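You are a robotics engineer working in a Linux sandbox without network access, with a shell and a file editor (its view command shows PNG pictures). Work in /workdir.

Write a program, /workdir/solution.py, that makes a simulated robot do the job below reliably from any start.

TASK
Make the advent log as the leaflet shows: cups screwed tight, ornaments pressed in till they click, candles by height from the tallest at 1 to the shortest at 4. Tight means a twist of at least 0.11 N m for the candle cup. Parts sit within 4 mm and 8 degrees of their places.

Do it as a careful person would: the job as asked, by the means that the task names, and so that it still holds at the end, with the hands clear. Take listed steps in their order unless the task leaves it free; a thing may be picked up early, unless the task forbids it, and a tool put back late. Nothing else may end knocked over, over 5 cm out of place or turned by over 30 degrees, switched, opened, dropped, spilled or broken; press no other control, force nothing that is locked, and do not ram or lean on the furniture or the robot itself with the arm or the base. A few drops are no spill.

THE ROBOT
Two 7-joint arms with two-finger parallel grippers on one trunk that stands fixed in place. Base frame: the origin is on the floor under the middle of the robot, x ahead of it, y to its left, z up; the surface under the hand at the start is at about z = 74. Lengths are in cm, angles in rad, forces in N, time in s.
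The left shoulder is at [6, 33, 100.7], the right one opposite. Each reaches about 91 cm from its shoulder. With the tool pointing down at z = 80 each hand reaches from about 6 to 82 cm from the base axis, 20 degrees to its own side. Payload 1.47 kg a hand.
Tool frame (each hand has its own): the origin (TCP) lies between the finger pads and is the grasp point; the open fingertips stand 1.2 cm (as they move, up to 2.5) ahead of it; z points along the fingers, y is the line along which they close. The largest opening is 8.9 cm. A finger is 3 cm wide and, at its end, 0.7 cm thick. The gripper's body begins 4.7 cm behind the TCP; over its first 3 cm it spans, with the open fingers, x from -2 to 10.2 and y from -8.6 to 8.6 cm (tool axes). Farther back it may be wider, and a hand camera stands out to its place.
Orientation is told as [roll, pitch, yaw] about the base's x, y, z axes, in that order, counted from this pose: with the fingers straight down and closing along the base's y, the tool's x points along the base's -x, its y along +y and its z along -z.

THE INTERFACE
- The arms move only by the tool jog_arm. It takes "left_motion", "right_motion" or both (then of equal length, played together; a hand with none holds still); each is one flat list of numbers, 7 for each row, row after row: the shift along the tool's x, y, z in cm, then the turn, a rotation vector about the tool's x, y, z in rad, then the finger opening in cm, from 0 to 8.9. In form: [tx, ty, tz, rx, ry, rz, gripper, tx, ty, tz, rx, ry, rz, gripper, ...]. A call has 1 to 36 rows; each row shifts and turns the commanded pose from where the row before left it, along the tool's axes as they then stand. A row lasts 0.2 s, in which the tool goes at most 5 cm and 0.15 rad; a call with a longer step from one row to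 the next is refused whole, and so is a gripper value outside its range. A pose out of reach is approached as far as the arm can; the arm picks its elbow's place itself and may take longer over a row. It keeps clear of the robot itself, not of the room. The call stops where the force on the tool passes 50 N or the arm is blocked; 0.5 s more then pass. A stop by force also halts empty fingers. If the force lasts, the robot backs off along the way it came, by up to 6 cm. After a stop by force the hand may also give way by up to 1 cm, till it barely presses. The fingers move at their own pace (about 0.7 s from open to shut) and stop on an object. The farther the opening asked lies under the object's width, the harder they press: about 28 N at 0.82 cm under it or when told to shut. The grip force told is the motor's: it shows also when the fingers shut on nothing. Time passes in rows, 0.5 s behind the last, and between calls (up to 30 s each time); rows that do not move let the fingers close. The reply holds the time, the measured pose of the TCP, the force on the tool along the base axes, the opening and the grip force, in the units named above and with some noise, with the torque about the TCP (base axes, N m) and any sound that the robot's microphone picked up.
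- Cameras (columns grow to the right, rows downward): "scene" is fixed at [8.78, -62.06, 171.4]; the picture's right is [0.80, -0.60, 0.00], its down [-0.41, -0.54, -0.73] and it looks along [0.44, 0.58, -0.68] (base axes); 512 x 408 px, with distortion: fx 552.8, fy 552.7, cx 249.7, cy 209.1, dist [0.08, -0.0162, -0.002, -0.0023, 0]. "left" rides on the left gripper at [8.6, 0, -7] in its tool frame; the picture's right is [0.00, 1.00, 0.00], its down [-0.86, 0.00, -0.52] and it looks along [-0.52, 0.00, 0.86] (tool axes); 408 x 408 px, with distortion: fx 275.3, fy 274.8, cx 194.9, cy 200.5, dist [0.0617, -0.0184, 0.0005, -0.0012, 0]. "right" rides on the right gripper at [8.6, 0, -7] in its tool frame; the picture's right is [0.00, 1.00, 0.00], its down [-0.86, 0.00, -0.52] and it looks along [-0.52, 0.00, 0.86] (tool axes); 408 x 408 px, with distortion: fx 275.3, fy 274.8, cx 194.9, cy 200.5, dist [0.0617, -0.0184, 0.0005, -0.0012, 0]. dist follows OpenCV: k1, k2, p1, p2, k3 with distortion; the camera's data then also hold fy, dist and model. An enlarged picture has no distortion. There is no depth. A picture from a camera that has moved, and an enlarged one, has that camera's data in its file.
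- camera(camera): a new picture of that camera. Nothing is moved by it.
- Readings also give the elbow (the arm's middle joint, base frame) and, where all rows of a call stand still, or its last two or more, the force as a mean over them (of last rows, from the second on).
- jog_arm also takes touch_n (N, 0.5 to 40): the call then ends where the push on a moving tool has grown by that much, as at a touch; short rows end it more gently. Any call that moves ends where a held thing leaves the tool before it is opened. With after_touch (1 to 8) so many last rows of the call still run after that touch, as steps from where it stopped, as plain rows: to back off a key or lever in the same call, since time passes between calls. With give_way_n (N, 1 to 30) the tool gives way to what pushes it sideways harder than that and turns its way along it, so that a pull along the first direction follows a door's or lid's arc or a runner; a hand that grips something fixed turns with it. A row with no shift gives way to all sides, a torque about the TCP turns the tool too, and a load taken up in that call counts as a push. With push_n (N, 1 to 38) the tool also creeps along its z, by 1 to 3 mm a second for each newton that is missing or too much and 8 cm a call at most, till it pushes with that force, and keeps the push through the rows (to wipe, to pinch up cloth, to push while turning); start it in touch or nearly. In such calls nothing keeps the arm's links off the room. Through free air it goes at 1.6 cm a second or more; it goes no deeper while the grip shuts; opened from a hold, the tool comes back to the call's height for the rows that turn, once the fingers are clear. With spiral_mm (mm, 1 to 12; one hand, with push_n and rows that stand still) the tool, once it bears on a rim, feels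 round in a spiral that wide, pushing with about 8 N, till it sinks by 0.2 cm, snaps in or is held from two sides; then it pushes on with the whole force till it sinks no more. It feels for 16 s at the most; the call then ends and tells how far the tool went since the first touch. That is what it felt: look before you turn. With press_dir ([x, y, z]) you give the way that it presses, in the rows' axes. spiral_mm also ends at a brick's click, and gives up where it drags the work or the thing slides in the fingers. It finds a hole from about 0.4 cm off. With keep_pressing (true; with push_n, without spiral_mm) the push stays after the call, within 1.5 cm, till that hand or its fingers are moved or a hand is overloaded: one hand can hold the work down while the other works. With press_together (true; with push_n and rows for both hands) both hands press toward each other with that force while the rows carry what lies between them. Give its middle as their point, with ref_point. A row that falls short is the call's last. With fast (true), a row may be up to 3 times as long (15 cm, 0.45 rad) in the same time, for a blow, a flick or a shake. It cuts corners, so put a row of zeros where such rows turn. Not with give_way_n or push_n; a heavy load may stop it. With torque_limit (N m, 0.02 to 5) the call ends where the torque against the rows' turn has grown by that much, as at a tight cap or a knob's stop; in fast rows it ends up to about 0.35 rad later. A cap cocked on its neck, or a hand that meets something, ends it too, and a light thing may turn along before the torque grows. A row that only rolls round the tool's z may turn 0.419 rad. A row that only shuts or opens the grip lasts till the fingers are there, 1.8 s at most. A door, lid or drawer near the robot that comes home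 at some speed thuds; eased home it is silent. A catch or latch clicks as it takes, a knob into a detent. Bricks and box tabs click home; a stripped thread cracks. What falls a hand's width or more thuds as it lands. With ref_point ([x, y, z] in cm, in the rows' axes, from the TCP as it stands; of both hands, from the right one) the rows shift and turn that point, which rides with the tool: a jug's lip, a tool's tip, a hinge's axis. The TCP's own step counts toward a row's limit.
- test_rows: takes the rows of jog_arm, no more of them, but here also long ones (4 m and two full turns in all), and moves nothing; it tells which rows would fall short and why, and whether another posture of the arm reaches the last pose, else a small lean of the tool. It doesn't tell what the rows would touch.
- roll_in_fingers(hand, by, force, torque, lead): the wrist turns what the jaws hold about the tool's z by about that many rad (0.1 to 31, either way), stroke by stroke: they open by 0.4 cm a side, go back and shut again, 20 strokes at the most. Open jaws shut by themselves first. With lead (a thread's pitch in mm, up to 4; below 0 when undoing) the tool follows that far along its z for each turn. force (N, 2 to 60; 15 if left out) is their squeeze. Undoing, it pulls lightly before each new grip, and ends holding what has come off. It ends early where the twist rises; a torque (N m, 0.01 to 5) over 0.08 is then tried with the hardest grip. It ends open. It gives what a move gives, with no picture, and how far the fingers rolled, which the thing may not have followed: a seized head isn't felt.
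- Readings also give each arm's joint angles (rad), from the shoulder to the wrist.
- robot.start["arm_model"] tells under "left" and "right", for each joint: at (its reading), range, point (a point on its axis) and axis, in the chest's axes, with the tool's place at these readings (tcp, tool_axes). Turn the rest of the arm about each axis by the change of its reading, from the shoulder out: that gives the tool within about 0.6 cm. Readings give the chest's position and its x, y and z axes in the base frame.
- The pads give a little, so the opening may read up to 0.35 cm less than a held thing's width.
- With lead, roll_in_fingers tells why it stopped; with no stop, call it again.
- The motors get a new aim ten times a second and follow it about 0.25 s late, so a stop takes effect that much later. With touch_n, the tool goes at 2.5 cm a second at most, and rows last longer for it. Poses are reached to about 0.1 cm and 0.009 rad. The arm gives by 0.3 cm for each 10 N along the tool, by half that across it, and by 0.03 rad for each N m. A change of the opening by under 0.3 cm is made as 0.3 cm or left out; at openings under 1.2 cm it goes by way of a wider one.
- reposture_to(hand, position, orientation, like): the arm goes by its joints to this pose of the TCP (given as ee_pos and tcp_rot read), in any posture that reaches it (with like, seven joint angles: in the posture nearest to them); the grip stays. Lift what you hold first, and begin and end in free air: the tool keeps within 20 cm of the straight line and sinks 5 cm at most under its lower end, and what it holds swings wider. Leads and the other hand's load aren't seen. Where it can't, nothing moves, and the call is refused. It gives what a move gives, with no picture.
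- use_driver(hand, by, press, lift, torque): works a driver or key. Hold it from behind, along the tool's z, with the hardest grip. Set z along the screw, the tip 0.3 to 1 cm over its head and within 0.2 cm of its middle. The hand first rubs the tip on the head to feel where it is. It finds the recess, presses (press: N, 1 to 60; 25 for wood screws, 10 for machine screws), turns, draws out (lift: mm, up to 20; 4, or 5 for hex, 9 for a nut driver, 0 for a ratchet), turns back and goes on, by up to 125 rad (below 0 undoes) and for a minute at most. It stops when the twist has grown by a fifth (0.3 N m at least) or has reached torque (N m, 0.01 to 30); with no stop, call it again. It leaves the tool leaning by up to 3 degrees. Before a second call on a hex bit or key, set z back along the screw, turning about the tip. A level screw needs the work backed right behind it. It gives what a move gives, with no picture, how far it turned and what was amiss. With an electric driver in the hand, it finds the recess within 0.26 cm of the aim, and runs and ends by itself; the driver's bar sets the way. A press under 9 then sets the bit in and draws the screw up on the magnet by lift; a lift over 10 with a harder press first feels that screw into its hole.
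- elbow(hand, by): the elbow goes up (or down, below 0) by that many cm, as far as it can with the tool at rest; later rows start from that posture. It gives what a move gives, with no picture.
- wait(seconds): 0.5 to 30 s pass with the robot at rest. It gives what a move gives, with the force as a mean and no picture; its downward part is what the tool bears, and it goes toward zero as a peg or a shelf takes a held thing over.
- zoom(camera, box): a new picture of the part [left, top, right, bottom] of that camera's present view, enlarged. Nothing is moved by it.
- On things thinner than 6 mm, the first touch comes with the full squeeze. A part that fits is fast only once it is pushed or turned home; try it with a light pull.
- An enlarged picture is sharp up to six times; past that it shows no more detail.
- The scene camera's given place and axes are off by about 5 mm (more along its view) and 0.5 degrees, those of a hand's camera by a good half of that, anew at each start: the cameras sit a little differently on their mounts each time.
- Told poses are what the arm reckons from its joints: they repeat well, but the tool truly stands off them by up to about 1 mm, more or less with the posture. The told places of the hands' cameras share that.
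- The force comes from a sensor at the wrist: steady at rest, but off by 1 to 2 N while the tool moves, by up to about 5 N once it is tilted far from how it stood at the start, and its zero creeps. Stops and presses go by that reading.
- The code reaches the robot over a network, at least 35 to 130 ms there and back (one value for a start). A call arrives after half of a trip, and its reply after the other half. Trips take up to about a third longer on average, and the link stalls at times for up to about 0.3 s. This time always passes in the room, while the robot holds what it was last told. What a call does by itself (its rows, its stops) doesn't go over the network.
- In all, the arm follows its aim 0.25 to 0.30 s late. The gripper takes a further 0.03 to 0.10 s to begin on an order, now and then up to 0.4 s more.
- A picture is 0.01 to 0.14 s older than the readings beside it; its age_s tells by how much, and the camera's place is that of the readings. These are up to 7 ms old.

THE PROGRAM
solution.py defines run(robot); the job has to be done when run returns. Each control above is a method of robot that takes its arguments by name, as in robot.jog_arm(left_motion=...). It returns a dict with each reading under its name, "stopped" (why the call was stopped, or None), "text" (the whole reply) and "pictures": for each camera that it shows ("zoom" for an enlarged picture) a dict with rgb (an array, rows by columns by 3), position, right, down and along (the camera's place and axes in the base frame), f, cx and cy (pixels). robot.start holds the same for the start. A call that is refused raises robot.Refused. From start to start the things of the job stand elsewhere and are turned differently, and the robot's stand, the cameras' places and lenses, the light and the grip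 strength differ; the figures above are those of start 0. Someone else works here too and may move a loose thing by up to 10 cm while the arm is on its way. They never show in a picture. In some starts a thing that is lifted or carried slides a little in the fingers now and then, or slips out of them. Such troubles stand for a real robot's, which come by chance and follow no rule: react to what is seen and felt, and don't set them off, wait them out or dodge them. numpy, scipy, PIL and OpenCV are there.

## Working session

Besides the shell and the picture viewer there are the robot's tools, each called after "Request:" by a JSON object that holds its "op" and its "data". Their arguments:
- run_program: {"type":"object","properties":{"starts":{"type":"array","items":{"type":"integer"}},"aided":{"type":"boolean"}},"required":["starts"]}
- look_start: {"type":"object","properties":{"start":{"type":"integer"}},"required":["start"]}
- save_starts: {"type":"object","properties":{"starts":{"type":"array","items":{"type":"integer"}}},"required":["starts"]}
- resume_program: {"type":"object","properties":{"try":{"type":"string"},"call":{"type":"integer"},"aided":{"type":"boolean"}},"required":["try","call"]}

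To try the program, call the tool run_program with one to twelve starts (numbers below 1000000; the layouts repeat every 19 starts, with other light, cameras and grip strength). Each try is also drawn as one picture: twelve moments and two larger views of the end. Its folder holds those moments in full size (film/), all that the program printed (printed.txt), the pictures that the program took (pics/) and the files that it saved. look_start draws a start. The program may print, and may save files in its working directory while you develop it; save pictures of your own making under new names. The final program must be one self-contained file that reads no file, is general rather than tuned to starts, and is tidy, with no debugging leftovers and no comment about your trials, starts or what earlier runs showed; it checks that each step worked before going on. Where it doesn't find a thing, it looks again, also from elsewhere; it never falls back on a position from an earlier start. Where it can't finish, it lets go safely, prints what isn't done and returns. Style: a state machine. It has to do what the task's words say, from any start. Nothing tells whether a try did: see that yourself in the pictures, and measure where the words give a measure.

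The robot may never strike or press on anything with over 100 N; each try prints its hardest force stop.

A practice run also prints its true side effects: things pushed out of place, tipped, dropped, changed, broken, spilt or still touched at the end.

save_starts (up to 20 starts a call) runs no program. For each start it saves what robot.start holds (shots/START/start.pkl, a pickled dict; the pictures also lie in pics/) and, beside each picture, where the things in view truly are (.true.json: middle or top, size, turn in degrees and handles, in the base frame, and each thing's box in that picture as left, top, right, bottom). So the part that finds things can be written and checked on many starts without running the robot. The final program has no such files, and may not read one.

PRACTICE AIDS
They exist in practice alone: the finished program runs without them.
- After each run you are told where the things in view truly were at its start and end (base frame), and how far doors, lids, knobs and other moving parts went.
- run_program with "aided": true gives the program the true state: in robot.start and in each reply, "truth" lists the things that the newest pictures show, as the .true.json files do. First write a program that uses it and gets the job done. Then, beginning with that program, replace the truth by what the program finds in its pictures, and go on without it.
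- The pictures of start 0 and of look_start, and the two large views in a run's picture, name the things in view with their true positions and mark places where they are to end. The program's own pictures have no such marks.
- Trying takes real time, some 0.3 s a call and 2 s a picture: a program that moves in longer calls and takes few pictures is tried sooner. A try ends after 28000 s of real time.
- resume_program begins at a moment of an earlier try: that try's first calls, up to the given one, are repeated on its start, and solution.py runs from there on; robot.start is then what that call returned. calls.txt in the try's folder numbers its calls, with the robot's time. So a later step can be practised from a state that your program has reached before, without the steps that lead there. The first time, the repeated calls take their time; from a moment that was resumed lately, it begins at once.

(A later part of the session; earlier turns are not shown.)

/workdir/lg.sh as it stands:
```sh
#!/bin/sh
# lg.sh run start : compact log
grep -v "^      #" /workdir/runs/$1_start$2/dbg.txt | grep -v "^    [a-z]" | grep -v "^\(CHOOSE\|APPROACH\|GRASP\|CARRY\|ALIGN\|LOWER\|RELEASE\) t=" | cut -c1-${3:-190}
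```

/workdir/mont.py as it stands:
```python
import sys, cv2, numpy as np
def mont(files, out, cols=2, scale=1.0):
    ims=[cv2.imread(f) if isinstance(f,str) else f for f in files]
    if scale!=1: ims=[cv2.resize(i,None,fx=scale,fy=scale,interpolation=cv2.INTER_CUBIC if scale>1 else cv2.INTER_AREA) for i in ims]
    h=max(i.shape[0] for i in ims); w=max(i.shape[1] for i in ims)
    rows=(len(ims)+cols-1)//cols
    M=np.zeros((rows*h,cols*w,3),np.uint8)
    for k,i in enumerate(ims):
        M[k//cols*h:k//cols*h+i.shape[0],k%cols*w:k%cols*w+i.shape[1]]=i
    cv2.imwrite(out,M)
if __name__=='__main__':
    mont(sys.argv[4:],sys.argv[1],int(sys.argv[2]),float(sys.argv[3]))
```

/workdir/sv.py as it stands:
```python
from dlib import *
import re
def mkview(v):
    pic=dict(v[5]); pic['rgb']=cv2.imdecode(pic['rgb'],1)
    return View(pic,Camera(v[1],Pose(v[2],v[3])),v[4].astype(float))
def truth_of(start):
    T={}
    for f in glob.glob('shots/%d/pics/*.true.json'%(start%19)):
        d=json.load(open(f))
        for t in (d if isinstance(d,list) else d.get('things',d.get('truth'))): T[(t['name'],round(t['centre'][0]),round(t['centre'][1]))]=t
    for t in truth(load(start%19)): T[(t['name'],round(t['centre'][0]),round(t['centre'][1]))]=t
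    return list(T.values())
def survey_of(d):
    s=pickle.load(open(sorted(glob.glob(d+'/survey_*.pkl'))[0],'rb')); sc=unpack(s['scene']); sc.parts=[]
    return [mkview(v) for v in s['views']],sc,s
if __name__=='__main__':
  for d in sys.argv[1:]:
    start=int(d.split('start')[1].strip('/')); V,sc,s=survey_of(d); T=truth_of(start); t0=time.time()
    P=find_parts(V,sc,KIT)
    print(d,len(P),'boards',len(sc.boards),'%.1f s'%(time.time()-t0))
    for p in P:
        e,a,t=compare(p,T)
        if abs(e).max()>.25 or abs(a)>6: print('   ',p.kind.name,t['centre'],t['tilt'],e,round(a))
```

Request:
{"op": "run_program", "data": {"starts": [0,4,10,11,6,18], "aided": true}}

```text
start 0: the program ran to its end; ended at 1739 s after 1100 calls; force stops 0; side effects: none; picture: runs/017_start0/film.png
truly, at the start (base frame, cm): log slice middle [66.1, 6.5, 76.6], turned -88.0 degrees; tallest candle middle [71.6, 31.5, 80.6], turned 86.0 degrees; tall candle middle [71.2, 25.6, 79.4], turned 86.0 degrees; short candle middle [76.9, 33.9, 77.7], turned -1.0 degrees; shortest candle middle [65.1, 32.0, 76.9], turned 86.0 degrees; candle cup middle [57.9, 41.0, 77.0], turned 76.0 degrees; candle cup middle [58.6, 24.2, 77.0], turned -83.0 degrees; candle cup middle [72.7, -10.5, 77.0], turned 92.0 degrees; candle cup middle [76.2, -24.9, 77.0], turned -107.0 degrees; frosted cone middle [59.7, -11.0, 77.2], turned -88.0 degrees; frosted cone middle [66.6, -22.7, 77.2], turned -88.0 degrees; wooden toadstool middle [66.2, -10.7, 76.8], turned -88.0 degrees; wooden toadstool middle [60.2, -23.0, 76.8], turned -88.0 degrees; star pick middle [72.9, -16.5, 79.9], turned -88.0 degrees; two-hook tree half middle [70.3, -69.9, 85.0], turned -90.0 degrees
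truly, at the end (base frame, cm): log slice middle [65.7, 6.6, 76.6], turned -90.0 degrees; tallest candle middle [70.4, 11.3, 86.0], turned 69.0 degrees; tall candle middle [70.4, 1.9, 84.7], turned 69.0 degrees; short candle middle [61.1, 1.8, 83.5], turned -18.0 degrees; shortest candle middle [61.0, 11.2, 82.2], turned 72.0 degrees; candle cup middle [70.4, 11.3, 79.9], turned 65.0 degrees; candle cup middle [61.0, 1.8, 79.9], turned -89.0 degrees; candle cup middle [70.4, 1.9, 79.9], turned 129.0 degrees; candle cup middle [61.0, 11.2, 79.9], turned -65.0 degrees; frosted cone middle [57.9, 6.5, 80.2], turned -66.0 degrees; frosted cone middle [73.5, 6.6, 80.2], turned -110.0 degrees; wooden toadstool middle [65.7, 14.4, 79.8], turned 135.0 degrees; wooden toadstool middle [65.8, -1.2, 79.8], turned -74.0 degrees; star pick middle [65.7, 6.6, 82.9], turned -90.0 degrees; candle board middle [65.0, 32.0, 74.8], turned -94.0 degrees; pick board middle [66.4, -16.7, 74.8], turned -88.0 degrees
align: the cup is not to be made out in the fingers
release: the toadstool did not stay where it was put
release: the toadstool did not stay where it was put
lower: the short candle does not go down
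The advent log is made.
t 1739 cpu 128

start 4: the program ran to its end; ended at 1571 s after 1054 calls; force stops 0; side effects: none; picture: runs/017_start4/film.png
truly, at the start (base frame, cm): log slice middle [62.3, 3.2, 76.6], turned -12.0 degrees; tallest candle middle [75.4, 29.9, 80.6], turned 92.0 degrees; tall candle middle [75.6, 23.9, 79.4], turned 92.0 degrees; short candle middle [75.3, 35.9, 78.1], turned 92.0 degrees; shortest candle middle [68.9, 29.7, 76.9], turned 92.0 degrees; candle cup middle [63.9, 33.5, 77.0], turned -23.0 degrees; candle cup middle [60.0, 25.1, 77.0], turned -143.0 degrees; candle cup middle [72.3, -15.0, 77.0], turned 90.0 degrees; candle cup middle [79.5, -28.6, 75.4], turned 84.0 degrees; frosted cone middle [59.3, -15.0, 77.2], turned -90.0 degrees; frosted cone middle [46.2, -19.6, 75.5], turned -80.0 degrees; wooden toadstool middle [65.8, -15.0, 76.8], turned -90.0 degrees; wooden toadstool middle [55.9, -35.1, 76.1], turned -142.0 degrees; star pick middle [72.3, -21.0, 79.9], turned -90.0 degrees; pick board middle [65.8, -21.0, 74.8], turned -90.0 degrees
truly, at the end (base frame, cm): log slice middle [62.1, 3.1, 76.6], turned -13.0 degrees; tallest candle middle [75.4, 29.9, 80.6], turned 92.0 degrees; short candle middle [75.3, 35.9, 78.1], turned 92.0 degrees; shortest candle middle [68.9, 29.7, 76.9], turned 89.0 degrees; candle cup middle [56.5, -0.4, 79.9], turned -42.0 degrees; candle cup middle [58.6, 8.7, 79.9], turned -160.0 degrees; candle cup middle [65.6, -2.6, 79.9], turned 110.0 degrees; candle cup middle [67.8, 6.6, 79.9], turned 158.0 degrees; frosted cone middle [63.9, 10.7, 80.2], turned -57.0 degrees; frosted cone middle [60.4, -4.5, 80.2], turned -86.0 degrees; wooden toadstool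 middle [54.5, 4.8, 79.8], turned -62.0 degrees; wooden toadstool middle [69.6, 1.3, 79.8], turned 93.0 degrees; star pick middle [62.1, 3.1, 82.9], turned -12.0 degrees; candle board middle [68.9, 29.7, 74.8], turned -88.0 degrees; advent log leaflet middle [92.7, 4.6, 87.3], turned -88.0 degrees; pick board middle [65.7, -21.0, 74.8], turned -90.0 degrees
release: the toadstool did not stay where it was put
align: the toadstool sits too badly in the fingers
release: the toadstool did not stay where it was put
press: the toadstool did not click
align: the log is not where it was
t 1571 cpu 166

start 10: the program ran to its end; ended at 1284 s after 864 calls; force stops 0; side effects: none; picture: runs/017_start10/film.png
truly, at the start (base frame, cm): log slice middle [63.5, 4.7, 76.6], turned -179.0 degrees; tallest candle middle [74.8, 26.8, 80.6], turned 87.0 degrees; tall candle middle [74.5, 20.8, 79.4], turned 87.0 degrees; short candle middle [75.1, 32.8, 78.1], turned 87.0 degrees; shortest candle middle [68.3, 27.1, 76.9], turned 87.0 degrees; candle cup middle [66.6, 36.1, 77.0], turned 45.0 degrees; candle cup middle [61.5, 24.5, 77.0], turned -104.0 degrees; candle cup middle [78.2, -21.5, 75.4], turned -78.0 degrees; candle cup middle [72.4, -30.3, 77.0], turned -78.0 degrees; frosted cone middle [58.6, -10.2, 75.5], turned 9.0 degrees; frosted cone middle [65.3, -28.5, 77.2], turned -83.0 degrees; wooden toadstool middle [63.9, -16.6, 76.8], turned -83.0 degrees; wooden toadstool middle [58.9, -29.3, 76.8], turned -83.0 degrees; star pick middle [68.1, -7.2, 75.7], turned 176.0 degrees; candle board middle [68.3, 27.1, 74.8], turned -93.0 degrees; two-hook tree half middle [70.3, -74.9, 85.0], turned -90.0 degrees
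truly, at the end (base frame, cm): log slice middle [63.4, 4.7, 76.6], turned -179.0 degrees; tallest candle middle [74.8, 26.8, 80.6], turned 87.0 degrees; tall candle middle [74.6, 20.8, 79.4], turned 87.0 degrees; short candle middle [75.1, 32.8, 78.1], turned 87.0 degrees; shortest candle middle [68.3, 27.1, 76.9], turned 87.0 degrees; candle cup middle [58.6, 9.3, 79.9], turned 22.0 degrees; candle cup middle [58.8, -0.1, 79.9], turned -112.0 degrees; candle cup middle [68.0, 9.5, 79.9], turned -27.0 degrees; candle cup middle [68.2, 0.1, 79.9], turned -44.0 degrees; frosted cone middle [63.5, -3.1, 80.2], turned -104.0 degrees; frosted cone middle [63.3, 12.5, 80.2], turned -44.0 degrees; wooden toadstool middle [71.1, 4.9, 80.6], turned -89.0 degrees; wooden toadstool middle [55.8, 4.7, 80.4], turned -71.0 degrees; star pick middle [68.1, -7.2, 75.7], turned 176.0 degrees; advent log leaflet middle [91.7, 3.4, 87.3], turned -91.0 degrees; candle board middle [68.3, 27.1, 74.8], turned -93.0 degrees
align: the cone is not to be made out in the fingers
carry: no free way for the right arm
release: the toadstool did not stay where it was put
release: the toadstool did not stay where it was put
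align: the toadstool is not to be made out in the fingers
align: the toadstool sits too badly in the fingers
t 1284 cpu 78

start 11: the program ran to its end; ended at 1238 s after 886 calls; force stops 0; side effects: none; picture: runs/017_start11/film.png
truly, at the start (base frame, cm): log slice middle [59.4, 5.1, 76.6], turned -90.0 degrees; tallest candle middle [65.0, 29.0, 80.6], turned 97.0 degrees; tall candle middle [65.7, 23.0, 79.4], turned 97.0 degrees; short candle middle [64.4, 34.9, 78.1], turned 97.0 degrees; shortest candle middle [58.6, 28.2, 76.9], turned 97.0 degrees; candle cup middle [55.4, 33.5, 77.0], turned 115.0 degrees; candle cup middle [54.8, 25.8, 77.0], turned 105.0 degrees; candle cup middle [66.1, -16.8, 77.0], turned 91.0 degrees; candle cup middle [74.3, -27.8, 75.4], turned -77.0 degrees; frosted cone middle [53.1, -16.9, 77.2], turned -89.0 degrees; frosted cone middle [59.7, -28.8, 77.2], turned -89.0 degrees; wooden toadstool middle [59.6, -16.8, 76.8], turned -89.0 degrees; wooden toadstool middle [53.2, -28.9, 76.8], turned -89.0 degrees; star pick middle [67.0, -8.6, 74.7], turned -80.0 degrees; pick board middle [59.7, -22.8, 74.8], turned -89.0 degrees
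truly, at the end (base frame, cm): log slice middle [59.3, 4.8, 76.6], turned -92.0 degrees; tallest candle middle [65.0, 28.9, 80.6], turned 97.0 degrees; tall candle middle [65.7, 23.0, 79.4], turned 97.0 degrees; short candle middle [64.3, 34.9, 78.1], turned 97.0 degrees; shortest candle middle [60.2, 27.1, 76.6], turned 66.0 degrees; candle cup middle [64.2, 9.3, 79.9], turned 92.0 degrees; candle cup middle [63.8, -0.1, 79.9], turned 82.0 degrees; candle cup middle [54.4, 0.3, 79.9], turned 116.0 degrees; candle cup middle [54.8, 9.7, 79.9], turned 79.0 degrees; frosted cone middle [51.5, 5.2, 80.2], turned -68.0 degrees; frosted cone middle [67.1, 4.5, 80.2], turned -105.0 degrees; wooden toadstool middle [58.9, -3.0, 79.8], turned -77.0 degrees; wooden toadstool middle [59.6, 12.6, 79.8], turned -29.0 degrees; star pick middle [59.3, 4.8, 82.9], turned -94.0 degrees; candle board middle [58.6, 28.2, 74.8], turned -83.0 degrees; pick board middle [59.6, -22.8, 74.8], turned -90.0 degrees
grasp: the cup has slipped out
carry: the right arm was stopped on its way
align: the shortest candle sits too badly in the fingers
lower: the shortest candle does not go down
choose: the tall candle is not where it was
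choose: the tall candle is not where it was
t 1238 cpu 65

start 6: the program ran to its end; ended at 1252 s after 983 calls; force stops 0; side effects: none; picture: runs/017_start6/film.png
truly, at the start (base frame, cm): log slice middle [64.0, -7.1, 76.6], turned 6.0 degrees; tallest candle middle [70.8, 19.1, 80.6], turned 97.0 degrees; tall candle middle [71.5, 13.1, 79.4], turned 97.0 degrees; short candle middle [77.0, 25.7, 77.7], turned 154.0 degrees; shortest candle middle [64.4, 18.3, 76.9], turned 97.0 degrees; candle cup middle [59.7, 25.9, 77.0], turned -179.0 degrees; candle cup middle [59.8, 13.1, 77.0], turned 146.0 degrees; candle cup middle [77.7, -25.3, 75.4], turned -117.0 degrees; candle cup middle [67.5, -30.8, 77.0], turned 80.0 degrees; frosted cone middle [78.2, -30.0, 75.5], turned 51.0 degrees; frosted cone middle [83.0, -43.2, 75.5], turned -71.0 degrees; wooden toadstool middle [65.8, -25.0, 76.8], turned -90.0 degrees; wooden toadstool middle [59.3, -37.0, 76.8], turned -90.0 degrees; star pick middle [72.3, -31.0, 79.9], turned -90.0 degrees; candle board middle [64.4, 18.3, 74.8], turned -83.0 degrees; pick board middle [65.8, -31.0, 74.8], turned -90.0 degrees
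truly, at the end (base frame, cm): log slice middle [63.9, -7.3, 76.6], turned 5.0 degrees; tallest candle middle [70.8, 19.1, 80.6], turned 97.0 degrees; tall candle middle [71.5, 13.1, 79.4], turned 97.0 degrees; short candle middle [77.0, 25.7, 77.7], turned 154.0 degrees; shortest candle middle [64.4, 18.3, 76.9], turned 97.0 degrees; candle cup middle [59.7, -12.4, 79.9], turned 160.0 degrees; candle cup middle [58.8, -3.1, 79.9], turned 139.0 degrees; candle cup middle [68.1, -2.2, 79.9], turned -99.0 degrees; candle cup middle [69.0, -11.5, 79.9], turned 103.0 degrees; frosted cone middle [64.6, -15.0, 80.2], turned -174.0 degrees; frosted cone middle [63.2, 0.5, 80.2], turned 125.0 degrees; wooden toadstool middle [71.7, -6.5, 79.8], turned -75.0 degrees; star pick middle [72.3, -31.0, 79.9], turned -86.0 degrees; advent log leaflet middle [92.9, -6.9, 87.3], turned -91.0 degrees; pick board middle [65.8, -31.0, 74.8], turned -90.0 degrees; candle board middle [64.4, 18.3, 74.8], turned -83.0 degrees
press: the toadstool did not click
press: the toadstool is not in its place
choose: no toadstool is to be seen
choose: no toadstool is to be seen
t 1251 cpu 84

start 18: the program ran to its end; ended at 653 s after 429 calls; force stops 0; side effects: none; picture: runs/017_start18/film.png
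truly, at the start (base frame, cm): log slice middle [57.0, 0.3, 76.6], turned -89.0 degrees; tallest candle middle [68.4, 24.5, 80.6], turned 100.0 degrees; tall candle middle [69.5, 18.6, 79.4], turned 100.0 degrees; short candle middle [67.3, 30.5, 78.1], turned 100.0 degrees; shortest candle middle [62.0, 23.4, 76.9], turned 100.0 degrees; candle cup middle [54.2, 29.7, 77.0], turned -138.0 degrees; candle cup middle [56.7, 16.3, 77.0], turned 100.0 degrees; candle cup middle [62.9, -26.5, 77.0], turned 52.0 degrees; candle cup middle [68.6, -39.0, 75.4], turned 5.0 degrees; frosted cone middle [54.3, -20.0, 77.2], turned -90.0 degrees; frosted cone middle [72.4, -10.3, 75.4], turned 122.0 degrees; wooden toadstool middle [60.8, -20.0, 76.8], turned -90.0 degrees; wooden toadstool middle [74.0, -25.0, 76.3], turned 26.0 degrees; star pick middle [67.3, -26.0, 79.9], turned -90.0 degrees; candle board middle [62.0, 23.4, 74.8], turned -80.0 degrees; pick board middle [60.8, -26.0, 74.8], turned -90.0 degrees
truly, at the end (base frame, cm): log slice middle [57.0, 0.3, 76.6], turned -89.0 degrees; tallest candle middle [68.4, 24.5, 80.6], turned 100.0 degrees; tall candle middle [69.5, 18.6, 79.4], turned 100.0 degrees; short candle middle [67.3, 30.5, 78.1], turned 100.0 degrees; shortest candle middle [62.0, 23.4, 76.9], turned 100.0 degrees; candle cup middle [52.4, -4.5, 79.9], turned -161.0 degrees; candle cup middle [61.8, -4.4, 79.9], turned 99.0 degrees; candle cup middle [61.6, 5.0, 79.9], turned 88.0 degrees; candle cup middle [52.2, 4.9, 79.9], turned 18.0 degrees; frosted cone middle [64.8, 0.4, 80.2], turned -76.0 degrees; frosted cone middle [49.2, 0.2, 80.3], turned -119.0 degrees; wooden toadstool middle [60.8, -20.0, 76.8], turned -90.0 degrees;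 wooden toadstool middle [74.0, -25.0, 76.3], turned 26.0 degrees; star pick middle [67.3, -26.0, 79.9], turned -90.0 degrees; pick board middle [60.8, -26.0, 74.8], turned -90.0 degrees; candle board middle [62.0, 23.4, 74.8], turned -80.0 degrees
press: no free way for the left arm
survey: no free way for the left arm
survey: no free way for the left arm
survey: no free way for the left arm
survey: no free way for the left arm
survey: no free way for the left arm
t 652 cpu 39
```

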